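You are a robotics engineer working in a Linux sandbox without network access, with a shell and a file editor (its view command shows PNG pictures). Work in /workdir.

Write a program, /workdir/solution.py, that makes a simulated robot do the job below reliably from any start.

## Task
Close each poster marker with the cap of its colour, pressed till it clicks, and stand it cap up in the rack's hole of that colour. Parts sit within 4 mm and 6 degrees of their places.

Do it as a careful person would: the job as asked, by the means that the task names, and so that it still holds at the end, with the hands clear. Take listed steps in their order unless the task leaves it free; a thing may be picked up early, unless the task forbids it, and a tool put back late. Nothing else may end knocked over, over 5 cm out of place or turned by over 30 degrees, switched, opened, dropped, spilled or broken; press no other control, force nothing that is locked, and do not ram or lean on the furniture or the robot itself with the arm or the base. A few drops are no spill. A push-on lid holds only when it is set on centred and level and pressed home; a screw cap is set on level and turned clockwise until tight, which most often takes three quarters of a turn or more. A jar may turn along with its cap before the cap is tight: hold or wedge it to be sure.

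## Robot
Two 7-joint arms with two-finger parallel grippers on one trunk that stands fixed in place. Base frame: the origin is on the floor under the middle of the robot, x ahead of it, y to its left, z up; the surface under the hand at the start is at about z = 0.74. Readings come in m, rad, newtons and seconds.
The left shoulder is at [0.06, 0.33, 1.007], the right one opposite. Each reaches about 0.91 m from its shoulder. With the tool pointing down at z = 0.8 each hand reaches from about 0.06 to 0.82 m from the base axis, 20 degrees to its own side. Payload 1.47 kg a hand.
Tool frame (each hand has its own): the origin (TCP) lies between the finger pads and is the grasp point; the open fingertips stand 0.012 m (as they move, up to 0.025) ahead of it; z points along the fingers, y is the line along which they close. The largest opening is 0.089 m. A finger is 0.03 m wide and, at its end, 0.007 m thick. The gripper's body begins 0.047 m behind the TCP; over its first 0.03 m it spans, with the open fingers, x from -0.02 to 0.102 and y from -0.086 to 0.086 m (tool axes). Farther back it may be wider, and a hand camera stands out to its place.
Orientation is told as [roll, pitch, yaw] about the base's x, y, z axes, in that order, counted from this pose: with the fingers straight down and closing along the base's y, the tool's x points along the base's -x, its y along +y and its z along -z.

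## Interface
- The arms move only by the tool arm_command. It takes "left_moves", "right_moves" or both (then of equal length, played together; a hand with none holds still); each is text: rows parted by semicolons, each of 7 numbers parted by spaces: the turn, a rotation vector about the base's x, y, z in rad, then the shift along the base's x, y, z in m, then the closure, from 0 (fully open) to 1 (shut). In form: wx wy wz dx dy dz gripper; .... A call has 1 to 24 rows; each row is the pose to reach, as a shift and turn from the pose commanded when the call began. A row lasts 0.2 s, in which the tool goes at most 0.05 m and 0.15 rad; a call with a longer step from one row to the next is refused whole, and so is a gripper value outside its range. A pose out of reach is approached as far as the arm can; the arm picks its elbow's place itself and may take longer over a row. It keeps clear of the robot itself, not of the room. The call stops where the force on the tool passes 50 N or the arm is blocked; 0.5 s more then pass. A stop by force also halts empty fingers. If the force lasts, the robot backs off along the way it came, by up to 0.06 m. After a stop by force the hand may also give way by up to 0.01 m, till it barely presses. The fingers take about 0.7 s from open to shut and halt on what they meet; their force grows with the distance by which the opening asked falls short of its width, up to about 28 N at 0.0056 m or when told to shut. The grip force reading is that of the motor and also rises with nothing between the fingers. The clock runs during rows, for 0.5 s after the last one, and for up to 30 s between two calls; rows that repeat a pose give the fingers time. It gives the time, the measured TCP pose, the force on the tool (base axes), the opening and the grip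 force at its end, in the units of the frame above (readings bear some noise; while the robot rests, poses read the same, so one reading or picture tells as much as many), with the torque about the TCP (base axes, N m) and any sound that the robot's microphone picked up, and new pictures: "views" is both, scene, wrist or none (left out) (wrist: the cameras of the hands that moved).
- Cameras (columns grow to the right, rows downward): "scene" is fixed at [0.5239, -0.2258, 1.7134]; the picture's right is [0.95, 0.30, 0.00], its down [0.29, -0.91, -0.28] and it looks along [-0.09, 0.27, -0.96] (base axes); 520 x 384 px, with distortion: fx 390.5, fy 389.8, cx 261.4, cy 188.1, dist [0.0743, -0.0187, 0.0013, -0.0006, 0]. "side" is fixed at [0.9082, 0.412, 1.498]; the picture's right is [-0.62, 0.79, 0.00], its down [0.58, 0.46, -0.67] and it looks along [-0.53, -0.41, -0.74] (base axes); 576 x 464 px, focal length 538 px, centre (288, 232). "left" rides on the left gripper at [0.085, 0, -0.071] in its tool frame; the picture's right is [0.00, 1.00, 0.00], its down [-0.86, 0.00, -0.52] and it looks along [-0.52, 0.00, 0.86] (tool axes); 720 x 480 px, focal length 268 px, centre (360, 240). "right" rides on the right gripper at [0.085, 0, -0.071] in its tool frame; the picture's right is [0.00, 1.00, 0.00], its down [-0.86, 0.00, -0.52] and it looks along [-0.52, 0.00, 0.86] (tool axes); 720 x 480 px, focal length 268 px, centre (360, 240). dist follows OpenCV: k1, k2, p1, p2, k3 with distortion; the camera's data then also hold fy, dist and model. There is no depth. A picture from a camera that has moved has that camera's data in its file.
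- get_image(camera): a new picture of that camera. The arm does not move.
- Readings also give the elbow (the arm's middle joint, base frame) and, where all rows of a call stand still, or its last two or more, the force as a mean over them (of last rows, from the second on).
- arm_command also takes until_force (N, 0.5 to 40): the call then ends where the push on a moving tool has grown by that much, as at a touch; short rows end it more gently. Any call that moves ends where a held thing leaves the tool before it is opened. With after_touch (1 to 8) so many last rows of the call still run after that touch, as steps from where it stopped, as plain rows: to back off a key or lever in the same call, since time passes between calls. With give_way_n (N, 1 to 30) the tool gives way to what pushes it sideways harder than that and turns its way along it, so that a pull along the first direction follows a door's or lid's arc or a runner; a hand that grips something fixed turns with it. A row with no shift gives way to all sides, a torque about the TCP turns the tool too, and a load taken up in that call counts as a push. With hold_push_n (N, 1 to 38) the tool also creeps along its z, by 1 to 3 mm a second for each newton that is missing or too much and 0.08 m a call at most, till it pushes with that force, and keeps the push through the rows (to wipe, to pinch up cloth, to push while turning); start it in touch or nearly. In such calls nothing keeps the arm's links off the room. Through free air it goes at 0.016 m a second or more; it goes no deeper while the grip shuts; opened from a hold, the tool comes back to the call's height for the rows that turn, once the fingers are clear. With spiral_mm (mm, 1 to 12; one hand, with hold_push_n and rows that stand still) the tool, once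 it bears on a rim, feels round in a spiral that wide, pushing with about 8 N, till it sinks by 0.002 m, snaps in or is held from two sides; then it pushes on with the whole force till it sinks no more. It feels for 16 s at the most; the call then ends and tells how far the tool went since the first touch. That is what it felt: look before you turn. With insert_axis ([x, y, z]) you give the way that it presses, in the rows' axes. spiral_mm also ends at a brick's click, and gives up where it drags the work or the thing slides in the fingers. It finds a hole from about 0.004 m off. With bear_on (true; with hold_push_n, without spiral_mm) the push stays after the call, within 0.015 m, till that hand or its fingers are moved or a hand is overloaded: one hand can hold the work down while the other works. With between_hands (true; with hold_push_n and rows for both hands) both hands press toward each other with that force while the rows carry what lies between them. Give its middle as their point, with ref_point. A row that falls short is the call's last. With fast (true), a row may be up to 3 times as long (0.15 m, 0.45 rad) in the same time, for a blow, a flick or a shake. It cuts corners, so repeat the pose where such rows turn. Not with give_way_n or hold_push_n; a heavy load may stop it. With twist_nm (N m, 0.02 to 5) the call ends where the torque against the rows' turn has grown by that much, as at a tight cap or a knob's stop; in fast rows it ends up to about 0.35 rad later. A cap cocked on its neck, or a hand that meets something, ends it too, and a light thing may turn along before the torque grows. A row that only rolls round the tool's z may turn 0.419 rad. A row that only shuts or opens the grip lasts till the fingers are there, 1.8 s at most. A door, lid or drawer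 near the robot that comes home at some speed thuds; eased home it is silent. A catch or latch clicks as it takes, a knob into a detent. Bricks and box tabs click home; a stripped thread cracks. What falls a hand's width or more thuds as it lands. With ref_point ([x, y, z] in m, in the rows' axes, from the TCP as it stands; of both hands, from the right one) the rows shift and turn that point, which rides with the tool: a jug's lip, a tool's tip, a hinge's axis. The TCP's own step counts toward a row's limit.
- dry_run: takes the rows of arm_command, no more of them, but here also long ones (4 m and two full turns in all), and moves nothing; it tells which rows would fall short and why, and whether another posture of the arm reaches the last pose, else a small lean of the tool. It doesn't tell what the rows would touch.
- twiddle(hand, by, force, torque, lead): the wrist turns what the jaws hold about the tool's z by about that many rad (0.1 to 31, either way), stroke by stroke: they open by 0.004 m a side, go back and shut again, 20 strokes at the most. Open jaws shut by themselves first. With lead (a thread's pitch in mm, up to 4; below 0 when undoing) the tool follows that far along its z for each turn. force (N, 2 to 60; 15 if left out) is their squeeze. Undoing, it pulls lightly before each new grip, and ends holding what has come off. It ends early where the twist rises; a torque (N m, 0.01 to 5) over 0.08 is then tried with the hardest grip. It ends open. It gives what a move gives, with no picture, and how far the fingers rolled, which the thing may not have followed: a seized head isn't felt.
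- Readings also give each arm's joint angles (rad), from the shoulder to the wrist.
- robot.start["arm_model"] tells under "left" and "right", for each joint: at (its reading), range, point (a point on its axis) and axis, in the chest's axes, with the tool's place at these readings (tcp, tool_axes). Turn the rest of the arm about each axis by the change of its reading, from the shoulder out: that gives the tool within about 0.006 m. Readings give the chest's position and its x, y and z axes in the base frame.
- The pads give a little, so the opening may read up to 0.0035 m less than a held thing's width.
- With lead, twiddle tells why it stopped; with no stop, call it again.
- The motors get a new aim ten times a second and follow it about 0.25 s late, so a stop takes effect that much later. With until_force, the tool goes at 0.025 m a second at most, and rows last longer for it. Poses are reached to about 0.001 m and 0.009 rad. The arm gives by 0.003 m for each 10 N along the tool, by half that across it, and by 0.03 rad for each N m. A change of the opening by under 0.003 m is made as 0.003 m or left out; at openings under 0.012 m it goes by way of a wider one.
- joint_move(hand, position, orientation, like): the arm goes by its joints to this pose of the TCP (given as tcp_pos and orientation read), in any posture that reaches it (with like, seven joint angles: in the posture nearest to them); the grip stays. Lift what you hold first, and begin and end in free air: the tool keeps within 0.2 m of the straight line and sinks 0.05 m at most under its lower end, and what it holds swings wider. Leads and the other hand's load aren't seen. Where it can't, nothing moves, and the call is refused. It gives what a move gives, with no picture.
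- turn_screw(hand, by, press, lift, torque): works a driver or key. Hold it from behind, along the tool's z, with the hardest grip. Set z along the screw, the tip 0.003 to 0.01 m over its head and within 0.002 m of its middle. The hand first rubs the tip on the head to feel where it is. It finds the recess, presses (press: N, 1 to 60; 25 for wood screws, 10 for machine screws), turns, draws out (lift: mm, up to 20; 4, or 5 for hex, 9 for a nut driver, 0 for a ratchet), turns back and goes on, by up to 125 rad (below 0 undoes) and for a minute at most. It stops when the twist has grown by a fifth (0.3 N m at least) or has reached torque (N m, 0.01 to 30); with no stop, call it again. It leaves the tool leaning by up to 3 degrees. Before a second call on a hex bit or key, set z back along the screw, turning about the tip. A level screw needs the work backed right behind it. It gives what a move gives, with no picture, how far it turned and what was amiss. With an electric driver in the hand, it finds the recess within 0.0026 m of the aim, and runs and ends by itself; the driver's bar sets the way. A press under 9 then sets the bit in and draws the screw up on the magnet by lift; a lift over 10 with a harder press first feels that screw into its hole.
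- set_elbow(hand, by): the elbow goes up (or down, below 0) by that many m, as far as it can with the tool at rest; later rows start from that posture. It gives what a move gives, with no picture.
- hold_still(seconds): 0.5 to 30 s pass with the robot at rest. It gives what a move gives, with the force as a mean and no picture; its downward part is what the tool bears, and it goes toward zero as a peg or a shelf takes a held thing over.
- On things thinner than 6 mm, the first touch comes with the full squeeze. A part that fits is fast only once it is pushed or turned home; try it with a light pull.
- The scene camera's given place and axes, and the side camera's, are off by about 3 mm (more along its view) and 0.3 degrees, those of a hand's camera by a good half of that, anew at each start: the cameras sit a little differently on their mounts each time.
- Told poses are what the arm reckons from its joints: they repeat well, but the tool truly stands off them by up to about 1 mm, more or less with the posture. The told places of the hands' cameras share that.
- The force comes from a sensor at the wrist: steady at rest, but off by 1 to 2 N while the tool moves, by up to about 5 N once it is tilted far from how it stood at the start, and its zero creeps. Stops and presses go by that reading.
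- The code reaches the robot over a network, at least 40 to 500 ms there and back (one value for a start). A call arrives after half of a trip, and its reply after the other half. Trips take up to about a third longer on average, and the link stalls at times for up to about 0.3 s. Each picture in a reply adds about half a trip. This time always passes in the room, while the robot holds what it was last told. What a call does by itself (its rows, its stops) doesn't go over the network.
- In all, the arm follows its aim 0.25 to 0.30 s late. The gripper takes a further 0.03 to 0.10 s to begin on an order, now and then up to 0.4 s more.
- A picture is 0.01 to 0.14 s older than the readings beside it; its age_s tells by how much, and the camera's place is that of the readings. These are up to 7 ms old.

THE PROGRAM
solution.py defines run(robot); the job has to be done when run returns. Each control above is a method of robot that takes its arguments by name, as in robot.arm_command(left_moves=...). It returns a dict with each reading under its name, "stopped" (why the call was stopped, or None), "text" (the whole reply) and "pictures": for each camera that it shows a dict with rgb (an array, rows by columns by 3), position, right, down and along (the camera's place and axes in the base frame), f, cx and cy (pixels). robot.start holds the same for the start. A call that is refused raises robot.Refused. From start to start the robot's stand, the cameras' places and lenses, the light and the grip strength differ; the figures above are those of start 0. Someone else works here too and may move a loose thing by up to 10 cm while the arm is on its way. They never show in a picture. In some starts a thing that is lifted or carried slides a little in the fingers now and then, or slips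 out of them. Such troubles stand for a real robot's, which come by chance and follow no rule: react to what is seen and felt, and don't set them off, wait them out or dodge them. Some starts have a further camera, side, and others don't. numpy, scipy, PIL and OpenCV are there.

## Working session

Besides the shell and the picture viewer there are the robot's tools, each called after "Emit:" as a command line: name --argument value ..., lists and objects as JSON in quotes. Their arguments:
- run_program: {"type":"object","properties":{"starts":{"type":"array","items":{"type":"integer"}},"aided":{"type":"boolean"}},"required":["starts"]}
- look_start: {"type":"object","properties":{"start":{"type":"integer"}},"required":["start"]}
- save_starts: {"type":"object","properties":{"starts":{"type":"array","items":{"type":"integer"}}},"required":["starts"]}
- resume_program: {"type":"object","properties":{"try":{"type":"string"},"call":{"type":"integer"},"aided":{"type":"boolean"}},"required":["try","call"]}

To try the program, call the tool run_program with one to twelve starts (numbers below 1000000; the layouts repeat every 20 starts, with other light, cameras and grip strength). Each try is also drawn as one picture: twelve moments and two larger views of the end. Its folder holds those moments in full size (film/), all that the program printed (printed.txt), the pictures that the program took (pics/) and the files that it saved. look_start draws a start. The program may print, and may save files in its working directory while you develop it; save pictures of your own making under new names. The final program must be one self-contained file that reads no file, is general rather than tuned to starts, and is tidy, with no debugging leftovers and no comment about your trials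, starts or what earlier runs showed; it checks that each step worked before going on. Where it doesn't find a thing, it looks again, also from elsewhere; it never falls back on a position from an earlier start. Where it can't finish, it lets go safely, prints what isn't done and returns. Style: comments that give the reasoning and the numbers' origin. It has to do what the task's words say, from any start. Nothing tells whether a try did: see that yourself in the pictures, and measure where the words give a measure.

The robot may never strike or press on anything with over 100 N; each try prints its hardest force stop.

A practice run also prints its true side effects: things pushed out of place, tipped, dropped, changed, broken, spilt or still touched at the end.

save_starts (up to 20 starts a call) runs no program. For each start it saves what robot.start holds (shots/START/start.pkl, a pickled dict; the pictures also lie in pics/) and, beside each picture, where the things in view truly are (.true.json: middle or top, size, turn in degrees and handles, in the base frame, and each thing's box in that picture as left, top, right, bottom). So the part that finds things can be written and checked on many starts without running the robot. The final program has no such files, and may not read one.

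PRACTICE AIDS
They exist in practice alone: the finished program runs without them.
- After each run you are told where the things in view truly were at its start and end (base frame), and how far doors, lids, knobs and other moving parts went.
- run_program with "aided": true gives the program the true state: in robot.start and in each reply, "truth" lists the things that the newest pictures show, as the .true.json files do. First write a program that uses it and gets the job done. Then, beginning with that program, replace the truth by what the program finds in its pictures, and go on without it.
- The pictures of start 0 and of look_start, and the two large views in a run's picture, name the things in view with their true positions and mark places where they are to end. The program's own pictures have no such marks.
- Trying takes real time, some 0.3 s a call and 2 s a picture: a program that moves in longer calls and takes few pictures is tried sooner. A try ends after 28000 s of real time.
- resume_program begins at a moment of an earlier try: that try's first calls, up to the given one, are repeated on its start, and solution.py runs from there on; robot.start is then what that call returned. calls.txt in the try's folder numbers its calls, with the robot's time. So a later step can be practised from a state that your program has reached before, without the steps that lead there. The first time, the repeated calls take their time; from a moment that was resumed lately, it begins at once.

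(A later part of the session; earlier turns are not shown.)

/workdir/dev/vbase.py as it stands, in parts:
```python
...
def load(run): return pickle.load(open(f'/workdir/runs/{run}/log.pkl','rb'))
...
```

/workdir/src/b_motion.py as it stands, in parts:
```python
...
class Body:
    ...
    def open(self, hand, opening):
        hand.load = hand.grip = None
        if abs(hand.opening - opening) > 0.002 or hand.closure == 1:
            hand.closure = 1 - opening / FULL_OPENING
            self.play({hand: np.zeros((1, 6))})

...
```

```bash
cd /workdir && cat src/d_job.py
```

```text
# ------------------------------------------------------------------------------------------------------------- the job

def lying_grip(s, degrees):
    """A grip on a lying rod: the fingers' lowest corner comes 6.5 mm under its axis, just short of the board."""
    angle = degrees * DEG
    return grip_of(s, 0.025 - (0.0065 - 0.015 * abs(np.cos(angle))) / abs(np.sin(angle)), angle)


def cap_grip(degrees):
    """A grip on a cap from its closed end. Some 10 mm at the mouth stay free, for the cameras to see."""
    return grip_of(0.010 + 0.005 * abs(np.sin(degrees * DEG)), 0.025, degrees * DEG)


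# Grips, each with a cost that says how much less it is liked. A marker is held near its middle, with the camera on
# the nib's side. Grips of negative angle let the tool lean back over the rack, which lengthens the arm's reach.
BARREL_GRIPS = [(lying_grip(s, angle), 15 * abs(s - 0.055) + 0.015 * abs(angle - 90))
                for s in (0.045, 0.055, 0.070) for angle in (60, 75, 90, 105, 120)]
CAP_GRIPS = ([(cap_grip(angle), max(0.025 * angle, -0.003 * angle)) for angle in (30, 15, 0, -15, -25, -35)]
             + [(lying_grip(0.023, angle), 0.01 * (90 + angle)) for angle in (-90, -75, -60)])
CLOSED_GRIPS = BARREL_GRIPS + [(lying_grip(s, angle), 0.3) for s in (0.030, 0.050) for angle in (-60, -90, -120)]
STANDING_GRIPS = [(cap_grip(angle).slid(-SHOULDER), 0.003 * abs(angle)) for angle in (-20, -35, -50, -62)]
TURNING_GRIPS = [(grip_of(0.018, 0.020, -120 * DEG), 0.0)]      # takes a cap that stands mouth up, to lay it down
FINGERTIPS = [(grip_of(SHOULDER + CAP_L, 0.025, 0.0), 0.0)]     # the shut fingers' ends on top of the cap

TOUCH = 4.0           # N; the force reading is off by 1 to 2 N while the tool moves
PASSING = 0.034       # opening in a hand-over: 8 mm of play on each side of the cap
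RELEASE = 0.027       # opening in the rack, where the next cap stands 29 mm from the fingers' middle

Plan = namedtuple("Plan", "cost posture p R grip opening")


class Job:
    def __init__(self, robot):
        self.bench = Bench()
        self.body = Body(robot, self.bench)
        self.eyes = Eyes(self.body, self.bench)
        self.hands, self.parts = self.body.hands, self.bench.parts
        self.failures = dict.fromkeys(COLOURS, 0)

    def cheapest(self, cost):
        """The index of the least cost. After failures chance has a say, so that the same way isn't tried for ever."""
        doubt = 0.08 * max(self.failures[self.colour] - 1, 0)
        return int(np.argmin(cost + self.body.random.uniform(0, doubt, len(cost))))

    def holders(self, part):
        """The hands that hold a part, the one nearer to the butt first."""
        return sorted((hand for hand in self.hands if hand.load is part), key=self.held_at)

    @staticmethod
    def held_at(hand):
        """How far from the butt the hand holds its part."""
        return (np.array([0.0, 0.0, 0.018]) - hand.grip.base) @ hand.grip.axis

    # ---- picking up and laying down

    def plan_pick(self, hand, part, grips):
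        closings = around(part.rod.axis, np.arange(0, 360, 15) * DEG)
        closings = closings[np.abs(closings[:, 2]) < 0.1]     # level, or one finger would meet the board first
        p, R = (np.concatenate(x) for x in zip(*(tool_for(grip, part.rod, closings) for grip, _ in grips)))
        which = np.repeat(np.arange(len(grips)), len(closings))
        stations = [(p, R), (p + 0.06 * UP, R), (p - 0.03 * R[:, :, 2], R), (p - 0.07 * R[:, :, 2], R)]
        floor = min(self.bench.floor, part.rod.at(part.length / 2)[2] - part.radius) - 0.004
        plans = []
        for opening, dislike in ((0.042, 0.0), (0.027, 0.3)):
            cost, Q = self.body.rate(hand, stations, hand.shape(opening, loaded=False), part, floor)
            cost += dislike + np.array([penalty for _, penalty in grips])[which]
            i = self.cheapest(cost)
            plans.append(Plan(cost[i], Q[i], p[i], R[i], grips[which[i]][0], opening))
        return min(plans, key=lambda plan: plan.cost)

    def pick(self, hand, part, grips):
        """Hover over the part, look at it, and take it. If it is not where it was, the hand follows it."""
        body, looked = self.body, False
        for _ in range(5):
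            if part.rod is None:
                raise Trouble(f"the {part} is no longer where it was")
            plan = self.plan_pick(hand, part, grips)
            if not np.isfinite(plan.cost):
                raise Trouble(f"the {hand.name} hand can't get at the {part}")
            body.open(hand, plan.opening)
            hover = plan.p - 0.07 * plan.R[:, 2]
            if looked and np.linalg.norm(hover - hand.p) < 0.025 and np.linalg.norm(turn_between(hand.R, plan.R)) < 0.4:
                break
            body.travel(hand, plan.posture)
            self.eyes.update([self.eyes.look(hand)], part)
            looked = True
        else:
            raise Trouble(f"the place of the {part} doesn't settle")

        # A lying part is held low, so there the fingers feel for the board; beside a standing one they touch nothing.
        inward, lying = plan.R[:, 2], abs(part.rod.axis[2]) < 0.5
        body.glide(hand, plan.p - 0.035 * inward, plan.R)
        touched = body.glide(hand, plan.p + (0.006 if lying else 0.0) * inward, touch=TOUCH)
        short = (plan.p - hand.p) @ inward
        if touched:
            body.back_off(hand, 0.003)
        if short < 0.005:
            body.shut(hand)
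        rod, part.rod = part.rod, None
        if short >= 0.005 or abs(hand.opening - 2 * part.radius) > 0.0045:
            felt = "met something" if short >= 0.005 else f"shut to {hand.opening * 1000:.0f} mm"
            body.open(hand, plan.opening)
            body.back_off(hand, 0.07)
            part.rod = rod
            self.eyes.update([self.eyes.look(hand)], part)
            raise Trouble(f"the fingers {felt} at the {part}")
        hand.load, hand.grip = part, plan.grip
        body.glide(hand, hand.p + 0.06 * UP)

    def lay_down(self, hand):
        """Lay the held part on a free spot of the board that both hands can reach."""
        body, part, random, count = self.body, hand.load, self.body.random, 600
        spots = self.bench.middle + np.c_[random.uniform(-0.09, 0.03, count), random.uniform(-0.25, 0.25, count),
                                          np.zeros(count)]
        # Where the grip doesn't allow the part to lie flat, its lower end is set on the board.
        slope = random.choice([0, 0, 0, 20, 40, 60], count) * DEG
        heading = random.uniform(0, 2 * np.pi, count)
        axis = level(heading) * np.cos(slope)[:, None] + UP * np.sin(slope)[:, None]
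        rods = Rod(spots + UP * (part.radius + 0.006) - level(heading) * part.length / 2, axis)
        p, R = tool_for(hand.grip, rods, level(heading + random.choice([-0.5, 0.5], count) * np.pi))
        stations = [(p, R), (p - 0.06 * R[:, :, 2], R), (p + 0.06 * UP, R)]
        cost, Q = body.rate(hand, stations, hand.shape(PASSING), floor=self.bench.floor - 0.002)
        around_it = self.bench.gap(placed(rod_balls(part.kind, hand.grip), p, R), floor=0)
        cost += 3 * slope + 30 * np.maximum(0.03 - around_it, 0) + 3 * np.abs(spots[:, 1] - self.bench.middle[1])
        i = self.cheapest(cost)
        if not np.isfinite(cost[i]):
            raise Trouble(f"no free spot for the {part}")
        body.travel(hand, Q[i])
        body.glide(hand, p[i] + 0.015 * UP, R[i])
        if body.glide(hand, p[i] - 0.012 * UP, touch=TOUCH):
            body.glide(hand, hand.p + 0.002 * UP)
        rod = hand.rod
        body.open(hand, PASSING)
        body.back_off(hand, 0.06)
        part.rod = rod
        self.eyes.update([self.eyes.look(hand)], part)

    def fetch(self, marker, cap):
        """Get the marker into one hand and the cap into the other; returns the two hands in that order."""
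        def cap_grips(hand):
            # A grip on the cap from which the marker can later be stood saves a hand-over.
            return [(grip, penalty + min(self.plan_stand(hand, grip.slid(-SHOULDER)).cost, 0.4))
                    for grip, penalty in CAP_GRIPS]

        def cost(hand, part, grips):
            if hand.load or self.holders(part):
                return 0.0 if hand.load is part else np.inf
            return self.plan_pick(hand, part, grips).cost

        for _ in range(3):
            self.eyes.find([marker, cap])
            steps = [[(hand, marker, BARREL_GRIPS), (hand.other, cap, cap_grips(hand.other))] for hand in self.hands]
            costs = np.array([[cost(*step) for step in pair] for pair in steps])
            # Arms that reach across each other have to take turns.
            apart = np.diff([(self.holders(part)[0].p if part.rod is None else part.rod.base)[1] for part in (cap, marker)])
            best = (costs.sum(axis=1) + [hand.side * apart[0] < 0 for hand in self.hands]).argmin()
            if np.isfinite(costs[best].sum()):
                # The hand that is nearer to the middle goes first, which clears the way for the other.
                for hand, part, grips in sorted(steps[best], key=lambda step: abs(step[0].p[1] - self.bench.middle[1])):
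                    if not hand.load:
                        self.eyes.find([part])
                        self.pick(hand, part, grips)
                return steps[best][0][0], steps[best][1][0]
            # Both parts lie where only one hand reaches, or the cap stands mouth up: lay a part down anew.
            if not any(hand.load for hand in self.hands):
                part = cap if np.isinf(costs[:, 1]).sum() >= np.isinf(costs[:, 0]).sum() else marker
                grips = CAP_GRIPS + TURNING_GRIPS if part is cap else CLOSED_GRIPS
                self.pick(min(self.hands, key=lambda hand: self.plan_pick(hand, part, grips).cost), part, grips)
            self.lay_down(next(hand for hand in self.hands if hand.load))
        raise Trouble(f"the {marker} and its cap can't be taken one in each hand")

    # ---- the two hands together

    def bring_together(self, holder, second, grips, to_press):
        """Carry the holder's marker to where the second hand can reach it with one of these grips, and set that hand
        ready. For a press the marker is set on the board, nib up, and the hand waits beyond the nib: the board then
        bears a force that would make the marker slide in the fingers. Else the hand waits drawn back."""
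        body, random, count, rolls = self.body, self.body.random, 100, 12
        # Steeper than 62 degrees, the butt needs a friction of only 0.5 to stay where it is on the board.
        slope = random.uniform(62 if to_press else 0, 82, (count, 1)) * DEG
        axis = level(random.normal(90 * second.side, 45, count) * DEG) * np.cos(slope) + UP * np.sin(slope)
        base = self.bench.middle + random.uniform([-0.10, -0.09, 0.004], [0.04, 0.09, 0.004], (count, 3))
        if not to_press:
            base += random.uniform(0.12, 0.17, (count, 1)) * UP - SHOULDER * axis * [0.5, 0.5, 1]
        closing = around(axis, random.uniform(0, 2 * np.pi, count))
        may_stay = holder.rod.axis[2] > 0.85 and holder.rod.base[2] < self.bench.floor + 0.008
        if may_stay:
            base[0], axis[0], closing[0] = holder.rod.base, holder.rod.axis, holder.R[:, 1]
        rods = Rod(np.repeat(base, rolls, axis=0), np.repeat(axis, rolls, axis=0))
        spin = rods.axis * np.tile(np.arange(rolls) * 2 * np.pi / rolls, count)[:, None]
        closing = apply(turn(spin), np.repeat(closing, rolls, axis=0))

        def rate(hand, grip, shape, begin):
            p, R = tool_for(grip, rods, closing)
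            back = p - 0.06 * R[:, :, 2]
            stations = [(p, R), (back, R), (back if begin is None else p + begin, R)]
            cost, Q = body.rate(hand, stations, shape, floor=self.bench.floor - 0.005)
            sight = unit(across(p + apply(R, CAMERA) - rods.base, rods.axis)).reshape(count, rolls, 3)
            return cost.reshape(count, rolls), sight, Q, stations

        hand_shape = holder.shape(PASSING, loaded=False)
        held_shape = np.vstack([hand_shape, rod_balls("closed", holder.grip)])
        cost, sight, Q, stations = rate(holder, holder.grip, held_shape, 0.025 * UP * to_press)
        if may_stay:
            cost[0, 0], Q[0] = -0.5, holder.q
        options = []
        for grip, penalty in grips:
            cost2, sight2, Q2, stations2 = rate(second, grip, hand_shape, 0.05 * rods.axis if to_press else None)
            # Each camera is blind to depth, so they should look at the marker from sides that are at right angles.
            total = cost[:, :, None] + cost2[:, None, :] + penalty + 1.5 * (sight @ np.swapaxes(sight2, 1, 2)) ** 2
            options += [(total[n, i, j], n * rolls + i, n * rolls + j, grip, Q2, stations2)
                        for n, i, j in np.argwhere(total < 4)]
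        for _, i, j, grip, Q2, stations2 in sorted(options, key=lambda option: option[0])[:1500]:
            p, R = stations[0][0][i], stations[0][1][i]
            one = np.vstack([placed(held_shape, p, R), holder.whole(Q[i], hand_shape)[0, len(hand_shape):]])
            two = np.vstack([placed(hand_shape, p[j], R[j]) for p, R in stations2] + [*second.whole(Q2[j], hand_shape)])
            if ball_gap(one, two) > 0.004:
                break
        else:
            raise Trouble(f"no place where both hands can reach the {holder.load}")
        if not (may_stay and i == 0):
            body.travel(holder, Q[i])
            if to_press and not body.glide(holder, p - 0.015 * UP, R, touch=TOUCH):
                body.glide(holder, p + 0.025 * UP)
                self.eyes.measure_held([self.eyes.look(holder)])
                raise Trouble(f"the {holder.load} didn't meet the board")
        body.travel(second, Q2[j], shoo=False)
        return grip

    def put_cap_on(self, holder, capper):
        """Line the cap up with the nib by sight and slide it on till it rests on the marker's neck."""
        body = self.body
        self.bring_together(holder, capper, [(capper.grip.slid(-SHOULDER), 0.0)], to_press=True)
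        for _ in range(8):
            self.eyes.measure_held([self.eyes.look(hand) for hand in self.hands])
            marker, cap = holder.rod, capper.rod
            aim = marker.at(MARKER_L + 0.005)
            p, R = tool_for(capper.grip, Rod(aim, marker.axis), capper.R[:, 1])
            tilt, miss = np.linalg.norm(swing(cap.axis, marker.axis)), across(aim - cap.base, marker.axis)
            if tilt > 15 * DEG or np.linalg.norm(miss) > 0.015:
                raise Trouble(f"the {holder.load} or its cap has shifted in the fingers")
            # The neck is a cone, which takes up what is left of 0.8 mm and 2.5 degrees.
            if tilt > 2.5 * DEG or np.linalg.norm(miss) > 0.0008 or np.linalg.norm(aim - cap.base) > 0.004:
                body.glide(capper, p, R)
                continue
            unloaded = capper.force
            touched = body.glide(capper, p - marker.axis * (MARKER_L - SHOULDER + 0.010), R, touch=TOUCH)
            if body.clicked or touched and (capper.rod.base - holder.rod.base) @ marker.axis < SHOULDER + 0.007:
                colour = holder.load.colour
                del self.parts[colour, "marker"], self.parts[colour, "cap"]
                holder.load = capper.load = self.parts[colour, "closed"] = Part(colour, "closed")
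                capper.grip = capper.grip.slid(-SHOULDER)
                return unloaded
            body.glide(capper, p + 0.005 * marker.axis)
        body.glide(capper, capper.p + 0.03 * holder.rod.axis)
        raise Trouble(f"the {capper.load} doesn't go on")

    def press(self, pusher, unloaded):
        """Press the cap on with a force that grows till it clicks, the grip slips or 42 N are reached; then ease off.

        The arm is a spring. Measured: a tool gives 0.4 mm/N along its fingers, and 0.87 mm/N and 0.0025 rad/N across
        them. Each step forestalls that bending, undoes what is left of it, and yields to any force from the side."""
        body, part, axis = self.body, pusher.other.load, pusher.other.rod.axis
        p, R = pusher.p, pusher.R
        lever = np.cross(axis, R[:, 2])

        def lean(more):
            shift = 0.0005 * across(pusher.force - unloaded, axis) - axis * more * (0.0004 + 0.00047 * lever @ lever)
            bend = np.clip(turn_between(pusher.R, R) + 0.0025 * more * lever, -0.08, 0.08)
            return body.play({pusher: [np.r_[bend, shift]] * 2})["stopped"]

        def push():
            return (pusher.force - unloaded) @ axis

        for _ in range(24):
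            if body.clicked or (p - pusher.p) @ axis > 0.008 or push() > 42 or lean(3.0):
                break
        for _ in range(6):
            if push() > 2.5:
                lean(-min(push(), 14))
        part.fast = body.clicked

    def press_with_fingertips(self, holder):
        """For a cap that takes more force than a grip on its smooth side can pass on."""
        body, pusher, part = self.body, holder.other, holder.load
        if pusher.load:
            self.let_go(pusher)
        body.shut(pusher)
        grip = self.bring_together(holder, pusher, FINGERTIPS, to_press=True)
        self.eyes.measure_held([self.eyes.look(hand) for hand in self.hands])
        axis = holder.rod.axis
        p, R = tool_for(grip, holder.rod, pusher.R[:, 1])
        body.glide(pusher, p + 0.012 * axis, R)
        unloaded = pusher.force
        if body.glide(pusher, p - 0.008 * axis, touch=TOUCH):
            self.press(pusher, unloaded)
        body.glide(pusher, p + 0.04 * axis)
        if not part.fast:
            raise Trouble(f"the {part.colour} cap didn't click")

    def let_go(self, hand):
        self.body.open(hand, PASSING)
        self.body.back_off(hand, 0.06)

    def hand_over(self, holder, grips):
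        body, taker, part = self.body, holder.other, holder.load
        body.open(taker, PASSING)
        grip = self.bring_together(holder, taker, grips, to_press=False)
        self.eyes.measure_held([self.eyes.look(hand) for hand in self.hands])
        p, R = tool_for(grip, holder.rod, taker.R[:, 1])
        if np.linalg.norm(p - 0.06 * R[:, 2] - taker.p) > 0.03:
            raise Trouble(f"the {part} has shifted in the fingers")
        body.glide(taker, p - 0.035 * R[:, 2], R)
        if not body.glide(taker, p, touch=TOUCH):
            body.shut(taker)
        if abs(taker.opening - 2 * part.radius) > 0.0045:
            self.let_go(taker)
            raise Trouble(f"the {taker.name} hand missed the {part}")
        taker.load, taker.grip = part, grip
        self.let_go(holder)

    # ---- standing the closed marker in the rack

    def plan_stand(self, hand, grip):
        """The marker comes from the hand's side, its butt 20 mm over the rack, and so passes between those that stand."""
        heading = np.arange(-180, 180, 10) * DEG
        mouth = self.bench.mouth(self.colour)

        def station(back, height):
            return tool_for(grip, Rod(mouth - back * self.bench.rack[1][:, 0] + height * UP, UP), level(heading))

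        p, R = station(0, -HOLE_DEPTH)
        hand_alone = hand.shape(RELEASE, loaded=False)
        stations = [(p, R), (p - 0.05 * R[:, :, 2], R), station(0, -0.015), station(0, 0.01), station(0.025, 0.015),
                    station(0.05, 0.02)]
        cost, Q = self.body.rate(hand, stations, hand_alone)
        # The camera has to be well to the side to see the butt, and best in front, where no marker hides the hole.
        aside = across(apply(R, CAMERA - grip.base), UP)
        cost += 0.3 * (1 + unit(aside) @ self.bench.rack[1][:, 0]) + np.where(dot(aside, aside) < 0.07 ** 2, np.inf, 0)
        i = self.cheapest(cost)
        return Plan(cost[i], Q[i], *(x[i] for x in stations[-1]), grip, RELEASE)

    def grip_for_standing(self, part):
        """Returns the hand that can stand the marker as it holds it; passes the marker on till there is one."""
        def standing_grips(hand):
            rated = [(grip, penalty + self.plan_stand(hand, grip).cost) for grip, penalty in STANDING_GRIPS]
            return sorted((pair for pair in rated if pair[1] < 2.5), key=lambda pair: pair[1])[:2]

        for _ in range(6):
            holders = self.holders(part)
            if not holders:
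                self.eyes.find([part])
                hand = min(self.hands, key=lambda hand: self.plan_pick(hand, part, CLOSED_GRIPS).cost
                           + (0 if standing_grips(hand.other) else 10))
                self.pick(hand, part, CLOSED_GRIPS)
                continue
            top = holders[-1]
            by_cap = self.held_at(top) > 0.09
            if by_cap:
                better = standing_grips(top)
                if self.plan_stand(top, top.grip).cost < (better[0][1] + 0.6 if better else 2.5):
                    if len(holders) == 2:
                        self.let_go(holders[0])
                    return top
            if len(holders) == 2:
                self.let_go(top)
            elif by_cap:
                self.hand_over(top, [(lying_grip(0.050, 90), 0.0)])
            elif standing_grips(top.other):
                self.hand_over(top, standing_grips(top.other))
            else:
                self.lay_down(top)
        raise Trouble(f"no hand can stand the {part}")

    def stand(self, hand):
        body, part = self.body, hand.load

        def look():
            view = self.eyes.look(hand)
            self.eyes.measure_rack([view])
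            self.eyes.measure_held([view])

        looked = False
        for _ in range(4):
            plan = self.plan_stand(hand, hand.grip)
            if not np.isfinite(plan.cost):
                raise Trouble(f"the {hand.name} hand can't reach the {part.colour} hole")
            if looked and np.linalg.norm(plan.p - hand.p) < 0.025 and np.linalg.norm(turn_between(hand.R, plan.R)) < 0.4:
                break
            body.travel(hand, plan.posture)
            look()
            looked = True
        else:
            raise Trouble("the place of the rack doesn't settle")

        for _ in range(8):
            mouth = self.bench.mouth(part.colour)
            p, R = tool_for(hand.grip, Rod(mouth + 0.008 * UP, UP), plan.R[:, 1])
            # The hole's chamfer takes up 1.7 mm.
            if np.linalg.norm(across(mouth - hand.rod.base, UP)) > 0.001 or hand.rod.axis[2] < np.cos(2 * DEG):
                body.glide(hand, p, R)
                look()
                continue
            body.glide(hand, p - (HOLE_DEPTH + 0.014) * UP, R, touch=TOUCH)
            self.note("inserted", (mouth - hand.rod.base), hand.force)
            if mouth[2] - hand.rod.base[2] > HOLE_DEPTH - 0.012:
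                break
            body.glide(hand, p)
            look()
        else:
            raise Trouble(f"the {part} doesn't go into its hole")
        body.glide(hand, hand.p + 0.001 * UP)
        body.open(hand, RELEASE)
        part.rod, part.racked = Rod(mouth - HOLE_DEPTH * UP, UP), True
        body.back_off(hand, 0.05)
        self.eyes.check_racked([self.eyes.look(hand)], [part])
        if not part.racked:
            raise Trouble(f"the {part} isn't standing in its hole")

    # ---- the whole

    def finish(self, colour):
        """Take one colour from whatever state it is in to the end."""
        self.colour = colour
        for hand in self.hands:
            if hand.load and hand.load.colour != colour:
                if hand.other.load is hand.load:
                    self.let_go(self.holders(hand.load)[-1])
                if hand.load:
                    self.lay_down(hand)
        if (colour, "closed") not in self.parts:
            holder, capper = self.fetch(self.parts[colour, "marker"], self.parts[colour, "cap"])
            self.body.clicked = False
            self.press(capper, self.put_cap_on(holder, capper))
        part = self.parts[colour, "closed"]
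        if not part.fast:
            self.press_with_fingertips(self.holders(part)[0])
        self.stand(self.grip_for_standing(part))

    def sort_out_loose_caps(self):
        """A cap that hasn't clicked stays on only while the marker is held nib up; else they are two parts again."""
        for (colour, kind), part in list(self.parts.items()):
            if kind == "closed" and not part.fast:
                holders = self.holders(part)
                part.fast = self.body.clicked and colour == self.colour
                if not part.fast and not (holders and self.held_at(holders[0]) < 0.09):
                    del self.parts[colour, kind]
                    self.parts.update({(colour, kind): Part(colour, kind) for kind in ("marker", "cap")})
                    for hand in holders:
                        hand.load, hand.grip = self.parts[colour, "cap"], hand.grip.slid(SHOULDER)

    def to_do(self):
        return [colour for colour in COLOURS
                if not ((colour, "closed") in self.parts and self.parts[colour, "closed"].racked)]

    def next_colour(self):
        """What is in hand is finished first. Else the holes are filled from the middle between the arms outward, as
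        the hands come from the sides; a colour that keeps failing waits till the others have made room."""
        def rank(colour):
            in_hand = any(hand.load and hand.load.colour == colour for hand in self.hands)
            return self.failures[colour] // 4, not in_hand, abs(self.bench.mouth(colour)[1])
        return min((colour for colour in self.to_do() if self.failures[colour] < 12), key=rank, default=None)

    def run(self):
        self.eyes.survey()
        while colour := self.next_colour():
            try:
                self.finish(colour)
            except (Trouble, self.body.robot.Refused) as trouble:
                print(f"{colour}: {trouble}")
                self.failures[colour] += 1
                self.sort_out_loose_caps()
        for hand in self.hands:
            self.body.stand_by(hand, far=True)
        print("Not done:", self.to_do())

    def note(self, *what):
        pass


def run(robot):
    Job(robot).run()
```

```bash
cd /workdir && cat dev/vbase.py dev/stub.py dev/fake.py dev/show.py dev/t_st.py dev/t_meet.py
```

```text
"""offline access to logged pictures"""
import pickle,glob,time,sys,os
exec(''.join(open('/workdir/src/'+f).read() for f in ('a_geometry.py','b_motion.py','c1_fit.py')))
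if os.path.exists('/workdir/src/c2_eyes.py'): exec(open('/workdir/src/c2_eyes.py').read())
np.set_printoptions(precision=2,suppress=True,linewidth=200)
def load(run): return pickle.load(open(f'/workdir/runs/{run}/log.pkl','rb'))
class FakeRobot:
    class Refused(Exception): pass
    def __init__(s,start): s.start=start
def state(d,e):
    bench=Bench(); body=Body(FakeRobot(d['start']),bench)
    for h in body.hands: h.read(e['reading'])
    if 'parts' in e:
        bench.parts.clear()
        for k,(rod,racked) in e['parts'].items():
            p=bench.parts[k]=Part(*k); p.rod=Rod(*rod) if rod else None; p.racked=racked
        bench.rack=e['rack']; bench.floor=e['floor']
        if bench.rack: bench.middle=bench.rack[0]+[-0.11,0,-0.046]; bench.order=['black','purple','blue','green','yellow','orange','red']
        for h in body.hands:
            if h.name in e['held']: c,k,g=e['held'][h.name]; h.load=bench.parts[c,k]; h.grip=Rod(*g)
    return body,bench
def picture(e): return dict(e['pic'],rgb=cv2.imdecode(e['png'],1))
def robot_balls(body): return np.vstack([h.whole(h.q,h.shape(loaded=False))[0,-6:] for h in body.hands]+[placed(hand_balls(h.opening),h.p,h.R) for h in body.hands])
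def view_of(body,e): return View(picture(e),next((h for h in body.hands if h.name==e['camera']),None),body.hands)
def true_centre(e,part): return np.array(e['truth'][part.colour+' poster marker'+(' cap' if part.kind=='cap' else '')]['centre'])
def centre(part,rod): return rod.at(CAP_L/2 if part.kind=='cap' else 0.064)
def draw(view,items,k=2,cover=None):
    im=cv2.resize(np.clip(view.rgb,0,255).astype(np.uint8),None,fx=k,fy=k,interpolation=cv2.INTER_CUBIC)
    if cover is not None:
        m=cv2.resize((cover<8).astype(np.uint8),im.shape[1::-1],interpolation=0); cs,_=cv2.findContours(m,cv2.RETR_LIST,1); cv2.drawContours(im,cs,-1,(255,0,255),1)
    for px,w in items:
        for p,a in zip(px,w):
            if np.abs(p).max()<3000: cv2.circle(im,tuple(int(round(v)) for v in (p+.5)*k-.5),1,(255,int(255*min(1,a*1.5)),0) if a>0 else (0,255,255),-1)
    return im

class View:
    def __init__(s,pic,name): s.pic=pic; s.name=name
class Eyes:
    def __init__(s,body,bench): s.body=body; s.bench=bench
    def look(s,hand):
        r=s.body.robot.get_image(camera=hand.name); return View(r['pictures'][hand.name],hand.name)
    def T(s,part): return TRUTH[part.colour+' poster marker'+(' cap' if part.kind=='cap' else '')]
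    def place(s,part):
        t=s.T(part); c=np.array(t['centre'])
        if part.kind=='cap':
            ax=UP if t['tilt']<30 else -UP if t['tilt']>150 else level((t['yaw']-90)*DEG); part.rod=Rod(c-ax*CAP_L/2,ax)
        else:
            ax=level((t['yaw']-90)*DEG)*(-1 if part.colour in('purple','black') else 1)
            if part.kind=='closed': ax=unit(np.array(TRUTH[part.colour+' poster marker cap']['centre'])-c)
            part.rod=Rod(c-ax*0.064,ax)
    def survey(s):
        n=next(k for k in TRUTH if k in _T0); sh=np.array(TRUTH[n]['centre'])-_T0[n]['centre']
        for k,t in _T0.items(): TRUTH.setdefault(k,dict(t,centre=list(np.array(t['centre'])+sh)))
        s.bench.order=['black','purple','blue','green','yellow','orange','red']; s.measure_rack([])
        s.bench.middle=s.bench.rack[0]+[-0.11,0,-0.046]
        for p in s.bench.parts.values(): s.place(p)
    def measure_rack(s,views):
        t=TRUTH['marker rack']; R=turn(UP*(t['yaw']+90)*DEG); s.bench.rack=(np.array(t['centre'])+R@[0.0062,0,0.023],R)
    def update(s,views,part):
        for p in s.bench.parts.values():
            if not p.racked and not any(h.load is p for h in s.body.hands): s.place(p)
    def find(s,parts):
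        if any(p.rod is None and not any(h.load is p for h in s.body.hands) for p in parts):
            s.body.robot.hold_still(seconds=1); s.body.robot.get_image(camera='scene'); [s.look(h) for h in s.body.hands]; s.update([],None)
    def measure_held(s,views):
        for h in s.body.hands:
            if h.load:
                t=s.T(h.load); c=np.array(t['centre']); ax=h.rod.axis
                if h.load.kind=='closed':
                    d=np.array(TRUTH[h.load.colour+' poster marker cap']['centre'])-c
                    if unit(d)@ax<np.cos(3*DEG): ax=unit(d)
                new=Rod(c-ax*(CAP_L/2 if h.load.kind=='cap' else 0.064),ax).seen_from(h.p,h.R)
                if np.linalg.norm(new.base-h.grip.base)>0.0009: h.grip=new
    def check_racked(s,views,parts): pass
_T0={'red poster marker': {'name': 'red poster marker', 'centre': [0.544, -0.269, 0.757], 'yaw': 90.0, 'tilt': 90}, 'orange poster marker': {'name': 'orange poster marker', 'centre': [0.544, 0.206, 0.757], 'yaw': 90.0, 'tilt': 90}, 'yellow poster marker': {'name': 'yellow poster marker', 'centre': [0.544, -0.169, 0.757], 'yaw': 90.0, 'tilt': 90}, 'green poster marker': {'name': 'green poster marker', 'centre': [0.544, 0.298, 0.757], 'yaw': 90.0, 'tilt': 90}, 'blue poster marker': {'name': 'blue poster marker', 'centre': [0.544, 0.16, 0.757], 'yaw': 90.0, 'tilt': 90}, 'purple poster marker': {'name': 'purple poster marker', 'centre': [0.526, -0.219, 0.757], 'yaw': 90.0, 'tilt': 90}, 'black poster marker': {'name': 'black poster marker', 'centre': [0.526, 0.252, 0.757], 'yaw': 90.0, 'tilt': 90}, 'red poster marker cap': {'name': 'red poster marker cap', 'centre': [0.49, 0.036, 0.766], 'yaw': 90.0, 'tilt': 0}, 'orange poster marker cap': {'name': 'orange poster marker cap', 'centre': [0.545, -0.072,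 0.766], 'yaw': 90.0, 'tilt': 0}, 'yellow poster marker cap': {'name': 'yellow poster marker cap', 'centre': [0.545, 0.072, 0.766], 'yaw': 90.0, 'tilt': 0}, 'green poster marker cap': {'name': 'green poster marker cap', 'centre': [0.49, -0.036, 0.766], 'yaw': 90.0, 'tilt': 0}, 'blue poster marker cap': {'name': 'blue poster marker cap', 'centre': [0.49, -0.108, 0.766], 'yaw': 90.0, 'tilt': 0}, 'purple poster marker cap': {'name': 'purple poster marker cap', 'centre': [0.49, 0.108, 0.766], 'yaw': 90.0, 'tilt': 0}, 'black poster marker cap': {'name': 'black poster marker cap', 'centre': [0.545, 0.0, 0.766], 'yaw': 90.0, 'tilt': 0}, 'marker work board': {'name': 'marker work board', 'centre': [0.59, 0.0, 0.746], 'yaw': -90.0, 'tilt': 0}, 'marker rack': {'name': 'marker rack', 'centre': [0.678, 0.0, 0.772], 'yaw': -90.0, 'tilt': 0}}
"""kinematic fake robot: checks the planning logic without the simulator"""
import sys,pickle,os,json,time
os.makedirs('/tmp/fk',exist_ok=True); os.chdir('/tmp/fk')
exec(''.join(open('/workdir/'+f).read() for f in ('src/a_geometry.py','src/b_motion.py','dev/stub.py','src/d_job.py','dev/logger.py')))
n=int(sys.argv[1]); d=pickle.load(open(f'/workdir/shots/{n}/start.pkl','rb'))
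import glob
tr={}
for f in glob.glob(f'/workdir/shots/{n}/**/*.true.json',recursive=True):
    j=json.load(open(f)); j=j if isinstance(j,list) else j.get('things',j)
    for t in j: tr[t['name']]=t
d['truth']=list(tr.values()); d['pictures']={}
class Fake:
    class Refused(Exception): pass
    def __init__(s):
        s.start=d; s.arms={h:Arm(d['arm_model'][h],np.array(d['chest position']),np.array(d['chest axes'])) for h in HANDS}
        s.q={h:np.array(d[h+'_joint angles']) for h in HANDS}; s.o={h:.089 for h in HANDS}; s.t=0
    def rep(s,**k):
        r=dict(time=s.t,stopped=None,text='',**{}); r.update(k)
        for h in HANDS:
            p,R,_,_=s.arms[h].forward(s.q[h][None]); r.update({h+'_tcp_pos':p[0],h+'_orientation':to_angles(R[0]),h+'_joint angles':s.q[h],h+'_ft_force':[0,0,0],h+'_opening':s.o[h]})
        return r
    def joint_move(s,hand,position,orientation,like):
        s.t+=.85+1.2*np.abs(s.q[hand]-like).max(); s.q[hand]=np.array(like); return s.rep()
    def get_image(s,camera): return dict(pictures={camera:dict(rgb=np.zeros((2,2,3),np.uint8))})
    def hold_still(s,seconds): return s.rep()
    def arm_command(s,**k):
        st=None
        for h in HANDS:
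            if h+'_moves' in k:
                rows=np.array([r.split() for r in k[h+'_moves'].split(';')],float); r=rows[-1].copy(); s.t+=.5+.2*len(rows)
                if 'until_force' in k and _S['tag'][-1]=='put_cap_on': r[3:6]*=(1-.006/np.linalg.norm(r[3:6])); st='as much as was asked'
                if 'until_force' in k and _S['tag'][-1]=='bring_together': r[3:6]*=(1-.015/np.linalg.norm(r[3:6])); st='as much as was asked'
                p,R,_,_=s.arms[h].forward(s.q[h][None]); Q,ok=s.arms[h].inverse(p+r[3:6],turn(r[:3])@R,s.q[h][None]); s.q[h]=Q[0]
                if not ok[0]: _P('IK FAIL')
                s.o[h]=.089*(1-r[6]) if r[6]<1 else .017
        return s.rep(stopped=st,heard='snap' if _S['tag'] and _S['tag'][-1]=='press' else None)
Eyes.measure_held=lambda s,v:None
run(Fake())
print(open('notes.txt').read())
"""python dev/show.py run idx... -> /tmp/m.png montage of logged pictures"""
import sys,pickle,cv2,numpy as np
d=pickle.load(open(f'/workdir/runs/{sys.argv[1]}/log.pkl','rb'))['log']
ims=[]
for i in map(int,sys.argv[2:]):
    im=cv2.imdecode(d[i]['png'],1); c=np.zeros((480,720,3),np.uint8); c[:im.shape[0],:im.shape[1]]=im
    cv2.putText(c,f"{i} {d[i]['camera']} {d[i]['tag']}",(5,15),0,0.5,(255,255,0),1); ims.append(c)
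n=2
while len(ims)%n: ims.append(np.zeros_like(ims[0]))
cv2.imwrite('/tmp/m.png',np.vstack([np.hstack(ims[i:i+n]) for i in range(0,len(ims),n)])[...,::-1])
exec(open('/workdir/dev/vbase.py').read())
E1=[];T=[]
for run in sys.argv[1:]:
    d=load(run); L=d['log']
    for i,e in enumerate(L):
        if not(e['tag'].endswith('stand') and e['camera'] in e['held']): continue
        body,bench=state(d,e); eyes=Eyes(body,bench); v=eyes.view(e['camera'],picture(e)); H=v.hand; col=H.load.colour
        r0=H.rod; m0=bench.mouth(col); tm=true_centre(e,H.load); tc=np.array(e['truth'][col+' poster marker cap']['centre'])
        ax=unit(unit(tc-tm)+2*r0.axis); butt=tm-.064*ax
        eyes.measure_held([v],True); dm=bench.mouth(col)-m0; db=H.rod.base-butt; rel=db-dm
        E1.append(np.linalg.norm(rel[:2])*1e3)
        if os.environ.get('ALL') or E1[-1]>1.3 or col=='black': print(run[-1],i,e['camera'][0],col[:4],'h %2.0f'%((butt-m0)[2]*1e3),np.array(eyes.scores),'rack',dm*1e3,'butt',db*1e3,'rel',rel*1e3,'ang %.1f'%np.degrees(np.linalg.norm(swing(ax,H.rod.axis))))
        if f'{run[-1]}:{i}' in os.environ.get('SHOW','').split():
            T.append(draw(v,[(px,w**.5) for sh,vv,px,w in eyes.sightings],k=3,cover=eyes.cover(v,None))[100:1100,780:1380])
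print(np.percentile(E1,[50,90,100]))
if T: cv2.imwrite('/tmp/m.png',np.hstack(T)[...,::-1])
exec(open('/workdir/dev/vbase.py').read())
E1=[];T=[]
for run in sys.argv[1:]:
    d=load(run); L=d['log']
    for i,e in enumerate(L[:-1]):
        if not(e['tag'].endswith('put_cap_on') and e['camera']=='left' and L[i+1]['camera']=='right'): continue
        body,bench=state(d,e); eyes=Eyes(body,bench); V=[eyes.view(x['camera'],picture(x)) for x in L[i:i+2]]
        H,C=sorted(body.hands,key=lambda h:h.load.kind=='cap'); V.sort(key=lambda v:v.hand is C)
        m0,c0=H.rod,C.rod; tm,tc=true_centre(L[i+1],H.load),true_centre(L[i+1],C.load)
        t0=time.time(); eyes.measure_held(V)
        m,c=H.rod,C.rod
        s=(c0.base-m0.base)@m0.axis
        nib=m.at(s)-(tm+m0.axis*(s-.064)); mouth=c.base-(tc-c0.axis*.017); rel=mouth-nib
        if os.environ.get('ALL') or np.linalg.norm(across(rel,m0.axis))>(.0016 if s<.14 else .003) or c.axis@c0.axis<np.cos(2*DEG) or e['colour']=='black': print(run[-1],i,e['colour'][:4],'gap %3.0f'%((s-.128)*1e3),np.array(eyes.scores),np.array([rel@H.R[:,1],rel@C.R[:,1],rel@m0.axis])*1e3,'abs %.1f %.1f'%(np.linalg.norm(nib)*1e3,np.linalg.norm(mouth)*1e3),'ang %.1f %.1f'%tuple(np.degrees(np.linalg.norm(swing(a.axis,b.axis))) for a,b in((m,m0),(c,c0))))
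        if s<.14: E1.append(np.linalg.norm(across(rel,m0.axis))*1e3)
        if f'{run[-1]}:{i}' in os.environ.get('SHOW','').split():
            T.append(np.vstack([draw(v,[(px,w**.5) for sh,vv,px,w in eyes.sightings if vv is v],k=3,cover=eyes.cover(v,H.load))[a:b,880:1280] for v,a,b in zip(V,(0,500),(600,1150))]))
print(np.percentile(E1,[50,90,100]))
if T: cv2.imwrite('/tmp/m.png',np.hstack(T)[...,::-1])
```

```bash
cd /workdir && grep -h -E "MOVED|TROUBLE" runs/010_*/notes.txt runs/012_*/notes.txt | cut -c1-170 | head -30; python - <<'E'
import pickle,cv2,numpy as np
d=pickle.load(open('/workdir/runs/012_start3/log.pkl','rb'))['log']
T=[]
for i in (68,69,70):
    e=d[i]; print(i,e['camera'],e['tag'],e['colour'],e['truth']['black poster marker cap'])
    T.append(cv2.imdecode(e['png'],1)[120:360,240:480])
im=np.hstack(T); im=(255*(im/255.)**0.6).astype(np.uint8)
cv2.imwrite('/tmp/m.png',cv2.resize(im,None,fx=2,fy=2,interpolation=cv2.INTER_CUBIC)[...,::-1])
E
```

```text
  29.0 #16 TROUBLE a move was refused: it found no way there; nothing moved
  29.0 #17 TROUBLE a move was refused: it found no way there; nothing moved
  99.0 #62 TROUBLE the yellow cap slipped out of the fingers
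 589.1 #382 TROUBLE the left arm fell short: out of reach
 686.4 #443 TROUBLE a move was refused: it found no way there; nothing moved
 310.8 #232 TROUBLE a move was refused: it found no way there; nothing moved
 310.8 #233 TROUBLE a move was refused: it found no way there; nothing moved
 310.8 #234 TROUBLE a move was refused: it found no way there; nothing moved
 310.8 #235 TROUBLE a move was refused: it found no way there; nothing moved
 332.7 #246    MOVED green poster marker [0.636, -0.035, 0.765] -> [0.636, -0.036, 0.757] -48.0 90
 332.7 #246    MOVED green poster marker cap [0.591, -0.071, 0.765] -> [0.592, -0.072, 0.758] 127.0 90
 515.3 #375 TROUBLE a move was refused: it found no way there; nothing moved
 515.3 #376 TROUBLE a move was refused: it found no way there; nothing moved
 515.3 #377 TROUBLE a move was refused: it found no way there; nothing moved
 515.3 #378 TROUBLE a move was refused: it found no way there; nothing moved
 585.7 #428 TROUBLE a move was refused: it found no way there; nothing moved
 585.7 #429 TROUBLE a move was refused: it found no way there; nothing moved
 633.3 #459 TROUBLE a move was refused: it found no way there; nothing moved
 633.3 #460 TROUBLE a move was refused: it found no way there; nothing moved
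 633.3 #461 TROUBLE a move was refused: it found no way there; nothing moved
 633.3 #462 TROUBLE a move was refused: it found no way there; nothing moved
 644.5 #467    MOVED green poster marker [0.599, -0.022, 0.765] -> [0.6, -0.022, 0.757] 24.0 90
 644.5 #467    MOVED green poster marker cap [0.622, -0.074, 0.765] -> [0.623, -0.074, 0.758] 24.0 90
 654.7 #473 TROUBLE the left arm fell short: out of reach
 656.2 #475 TROUBLE a move was refused: it found no way there; nothing moved
 657.8 #477 TROUBLE a move was refused: it found no way there; nothing moved
 659.5 #479 TROUBLE a move was refused: it found no way there; nothing moved
 661.1 #481 TROUBLE a move was refused: it found no way there; nothing moved
 662.7 #483 TROUBLE a move was refused: it found no way there; nothing moved
 664.3 #485 TROUBLE a move was refused: it found no way there; nothing moved
68 right finish/pick black {'name': 'black poster marker cap', 'centre': [0.55, 0.187, 0.758], 'size': [0.018, 0.018, 0.034], 'yaw': -95.0, 'tilt': 90, 'foot_top_z': [0.745, 0.77]}
69 left finish/pick black {'name': 'black poster marker cap', 'centre': [0.55, 0.187, 0.758], 'size': [0.018, 0.018, 0.034], 'yaw': -95.0, 'tilt': 90, 'foot_top_z': [0.745, 0.77]}
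70 left finish/put_cap_on black {'name': 'black poster marker cap', 'centre': [0.581, 0.171, 0.913], 'size': [0.018, 0.018, 0.034], 'yaw': -174.0, 'tilt': 22, 'foot_top_z': [0.893, 0.934]}
```

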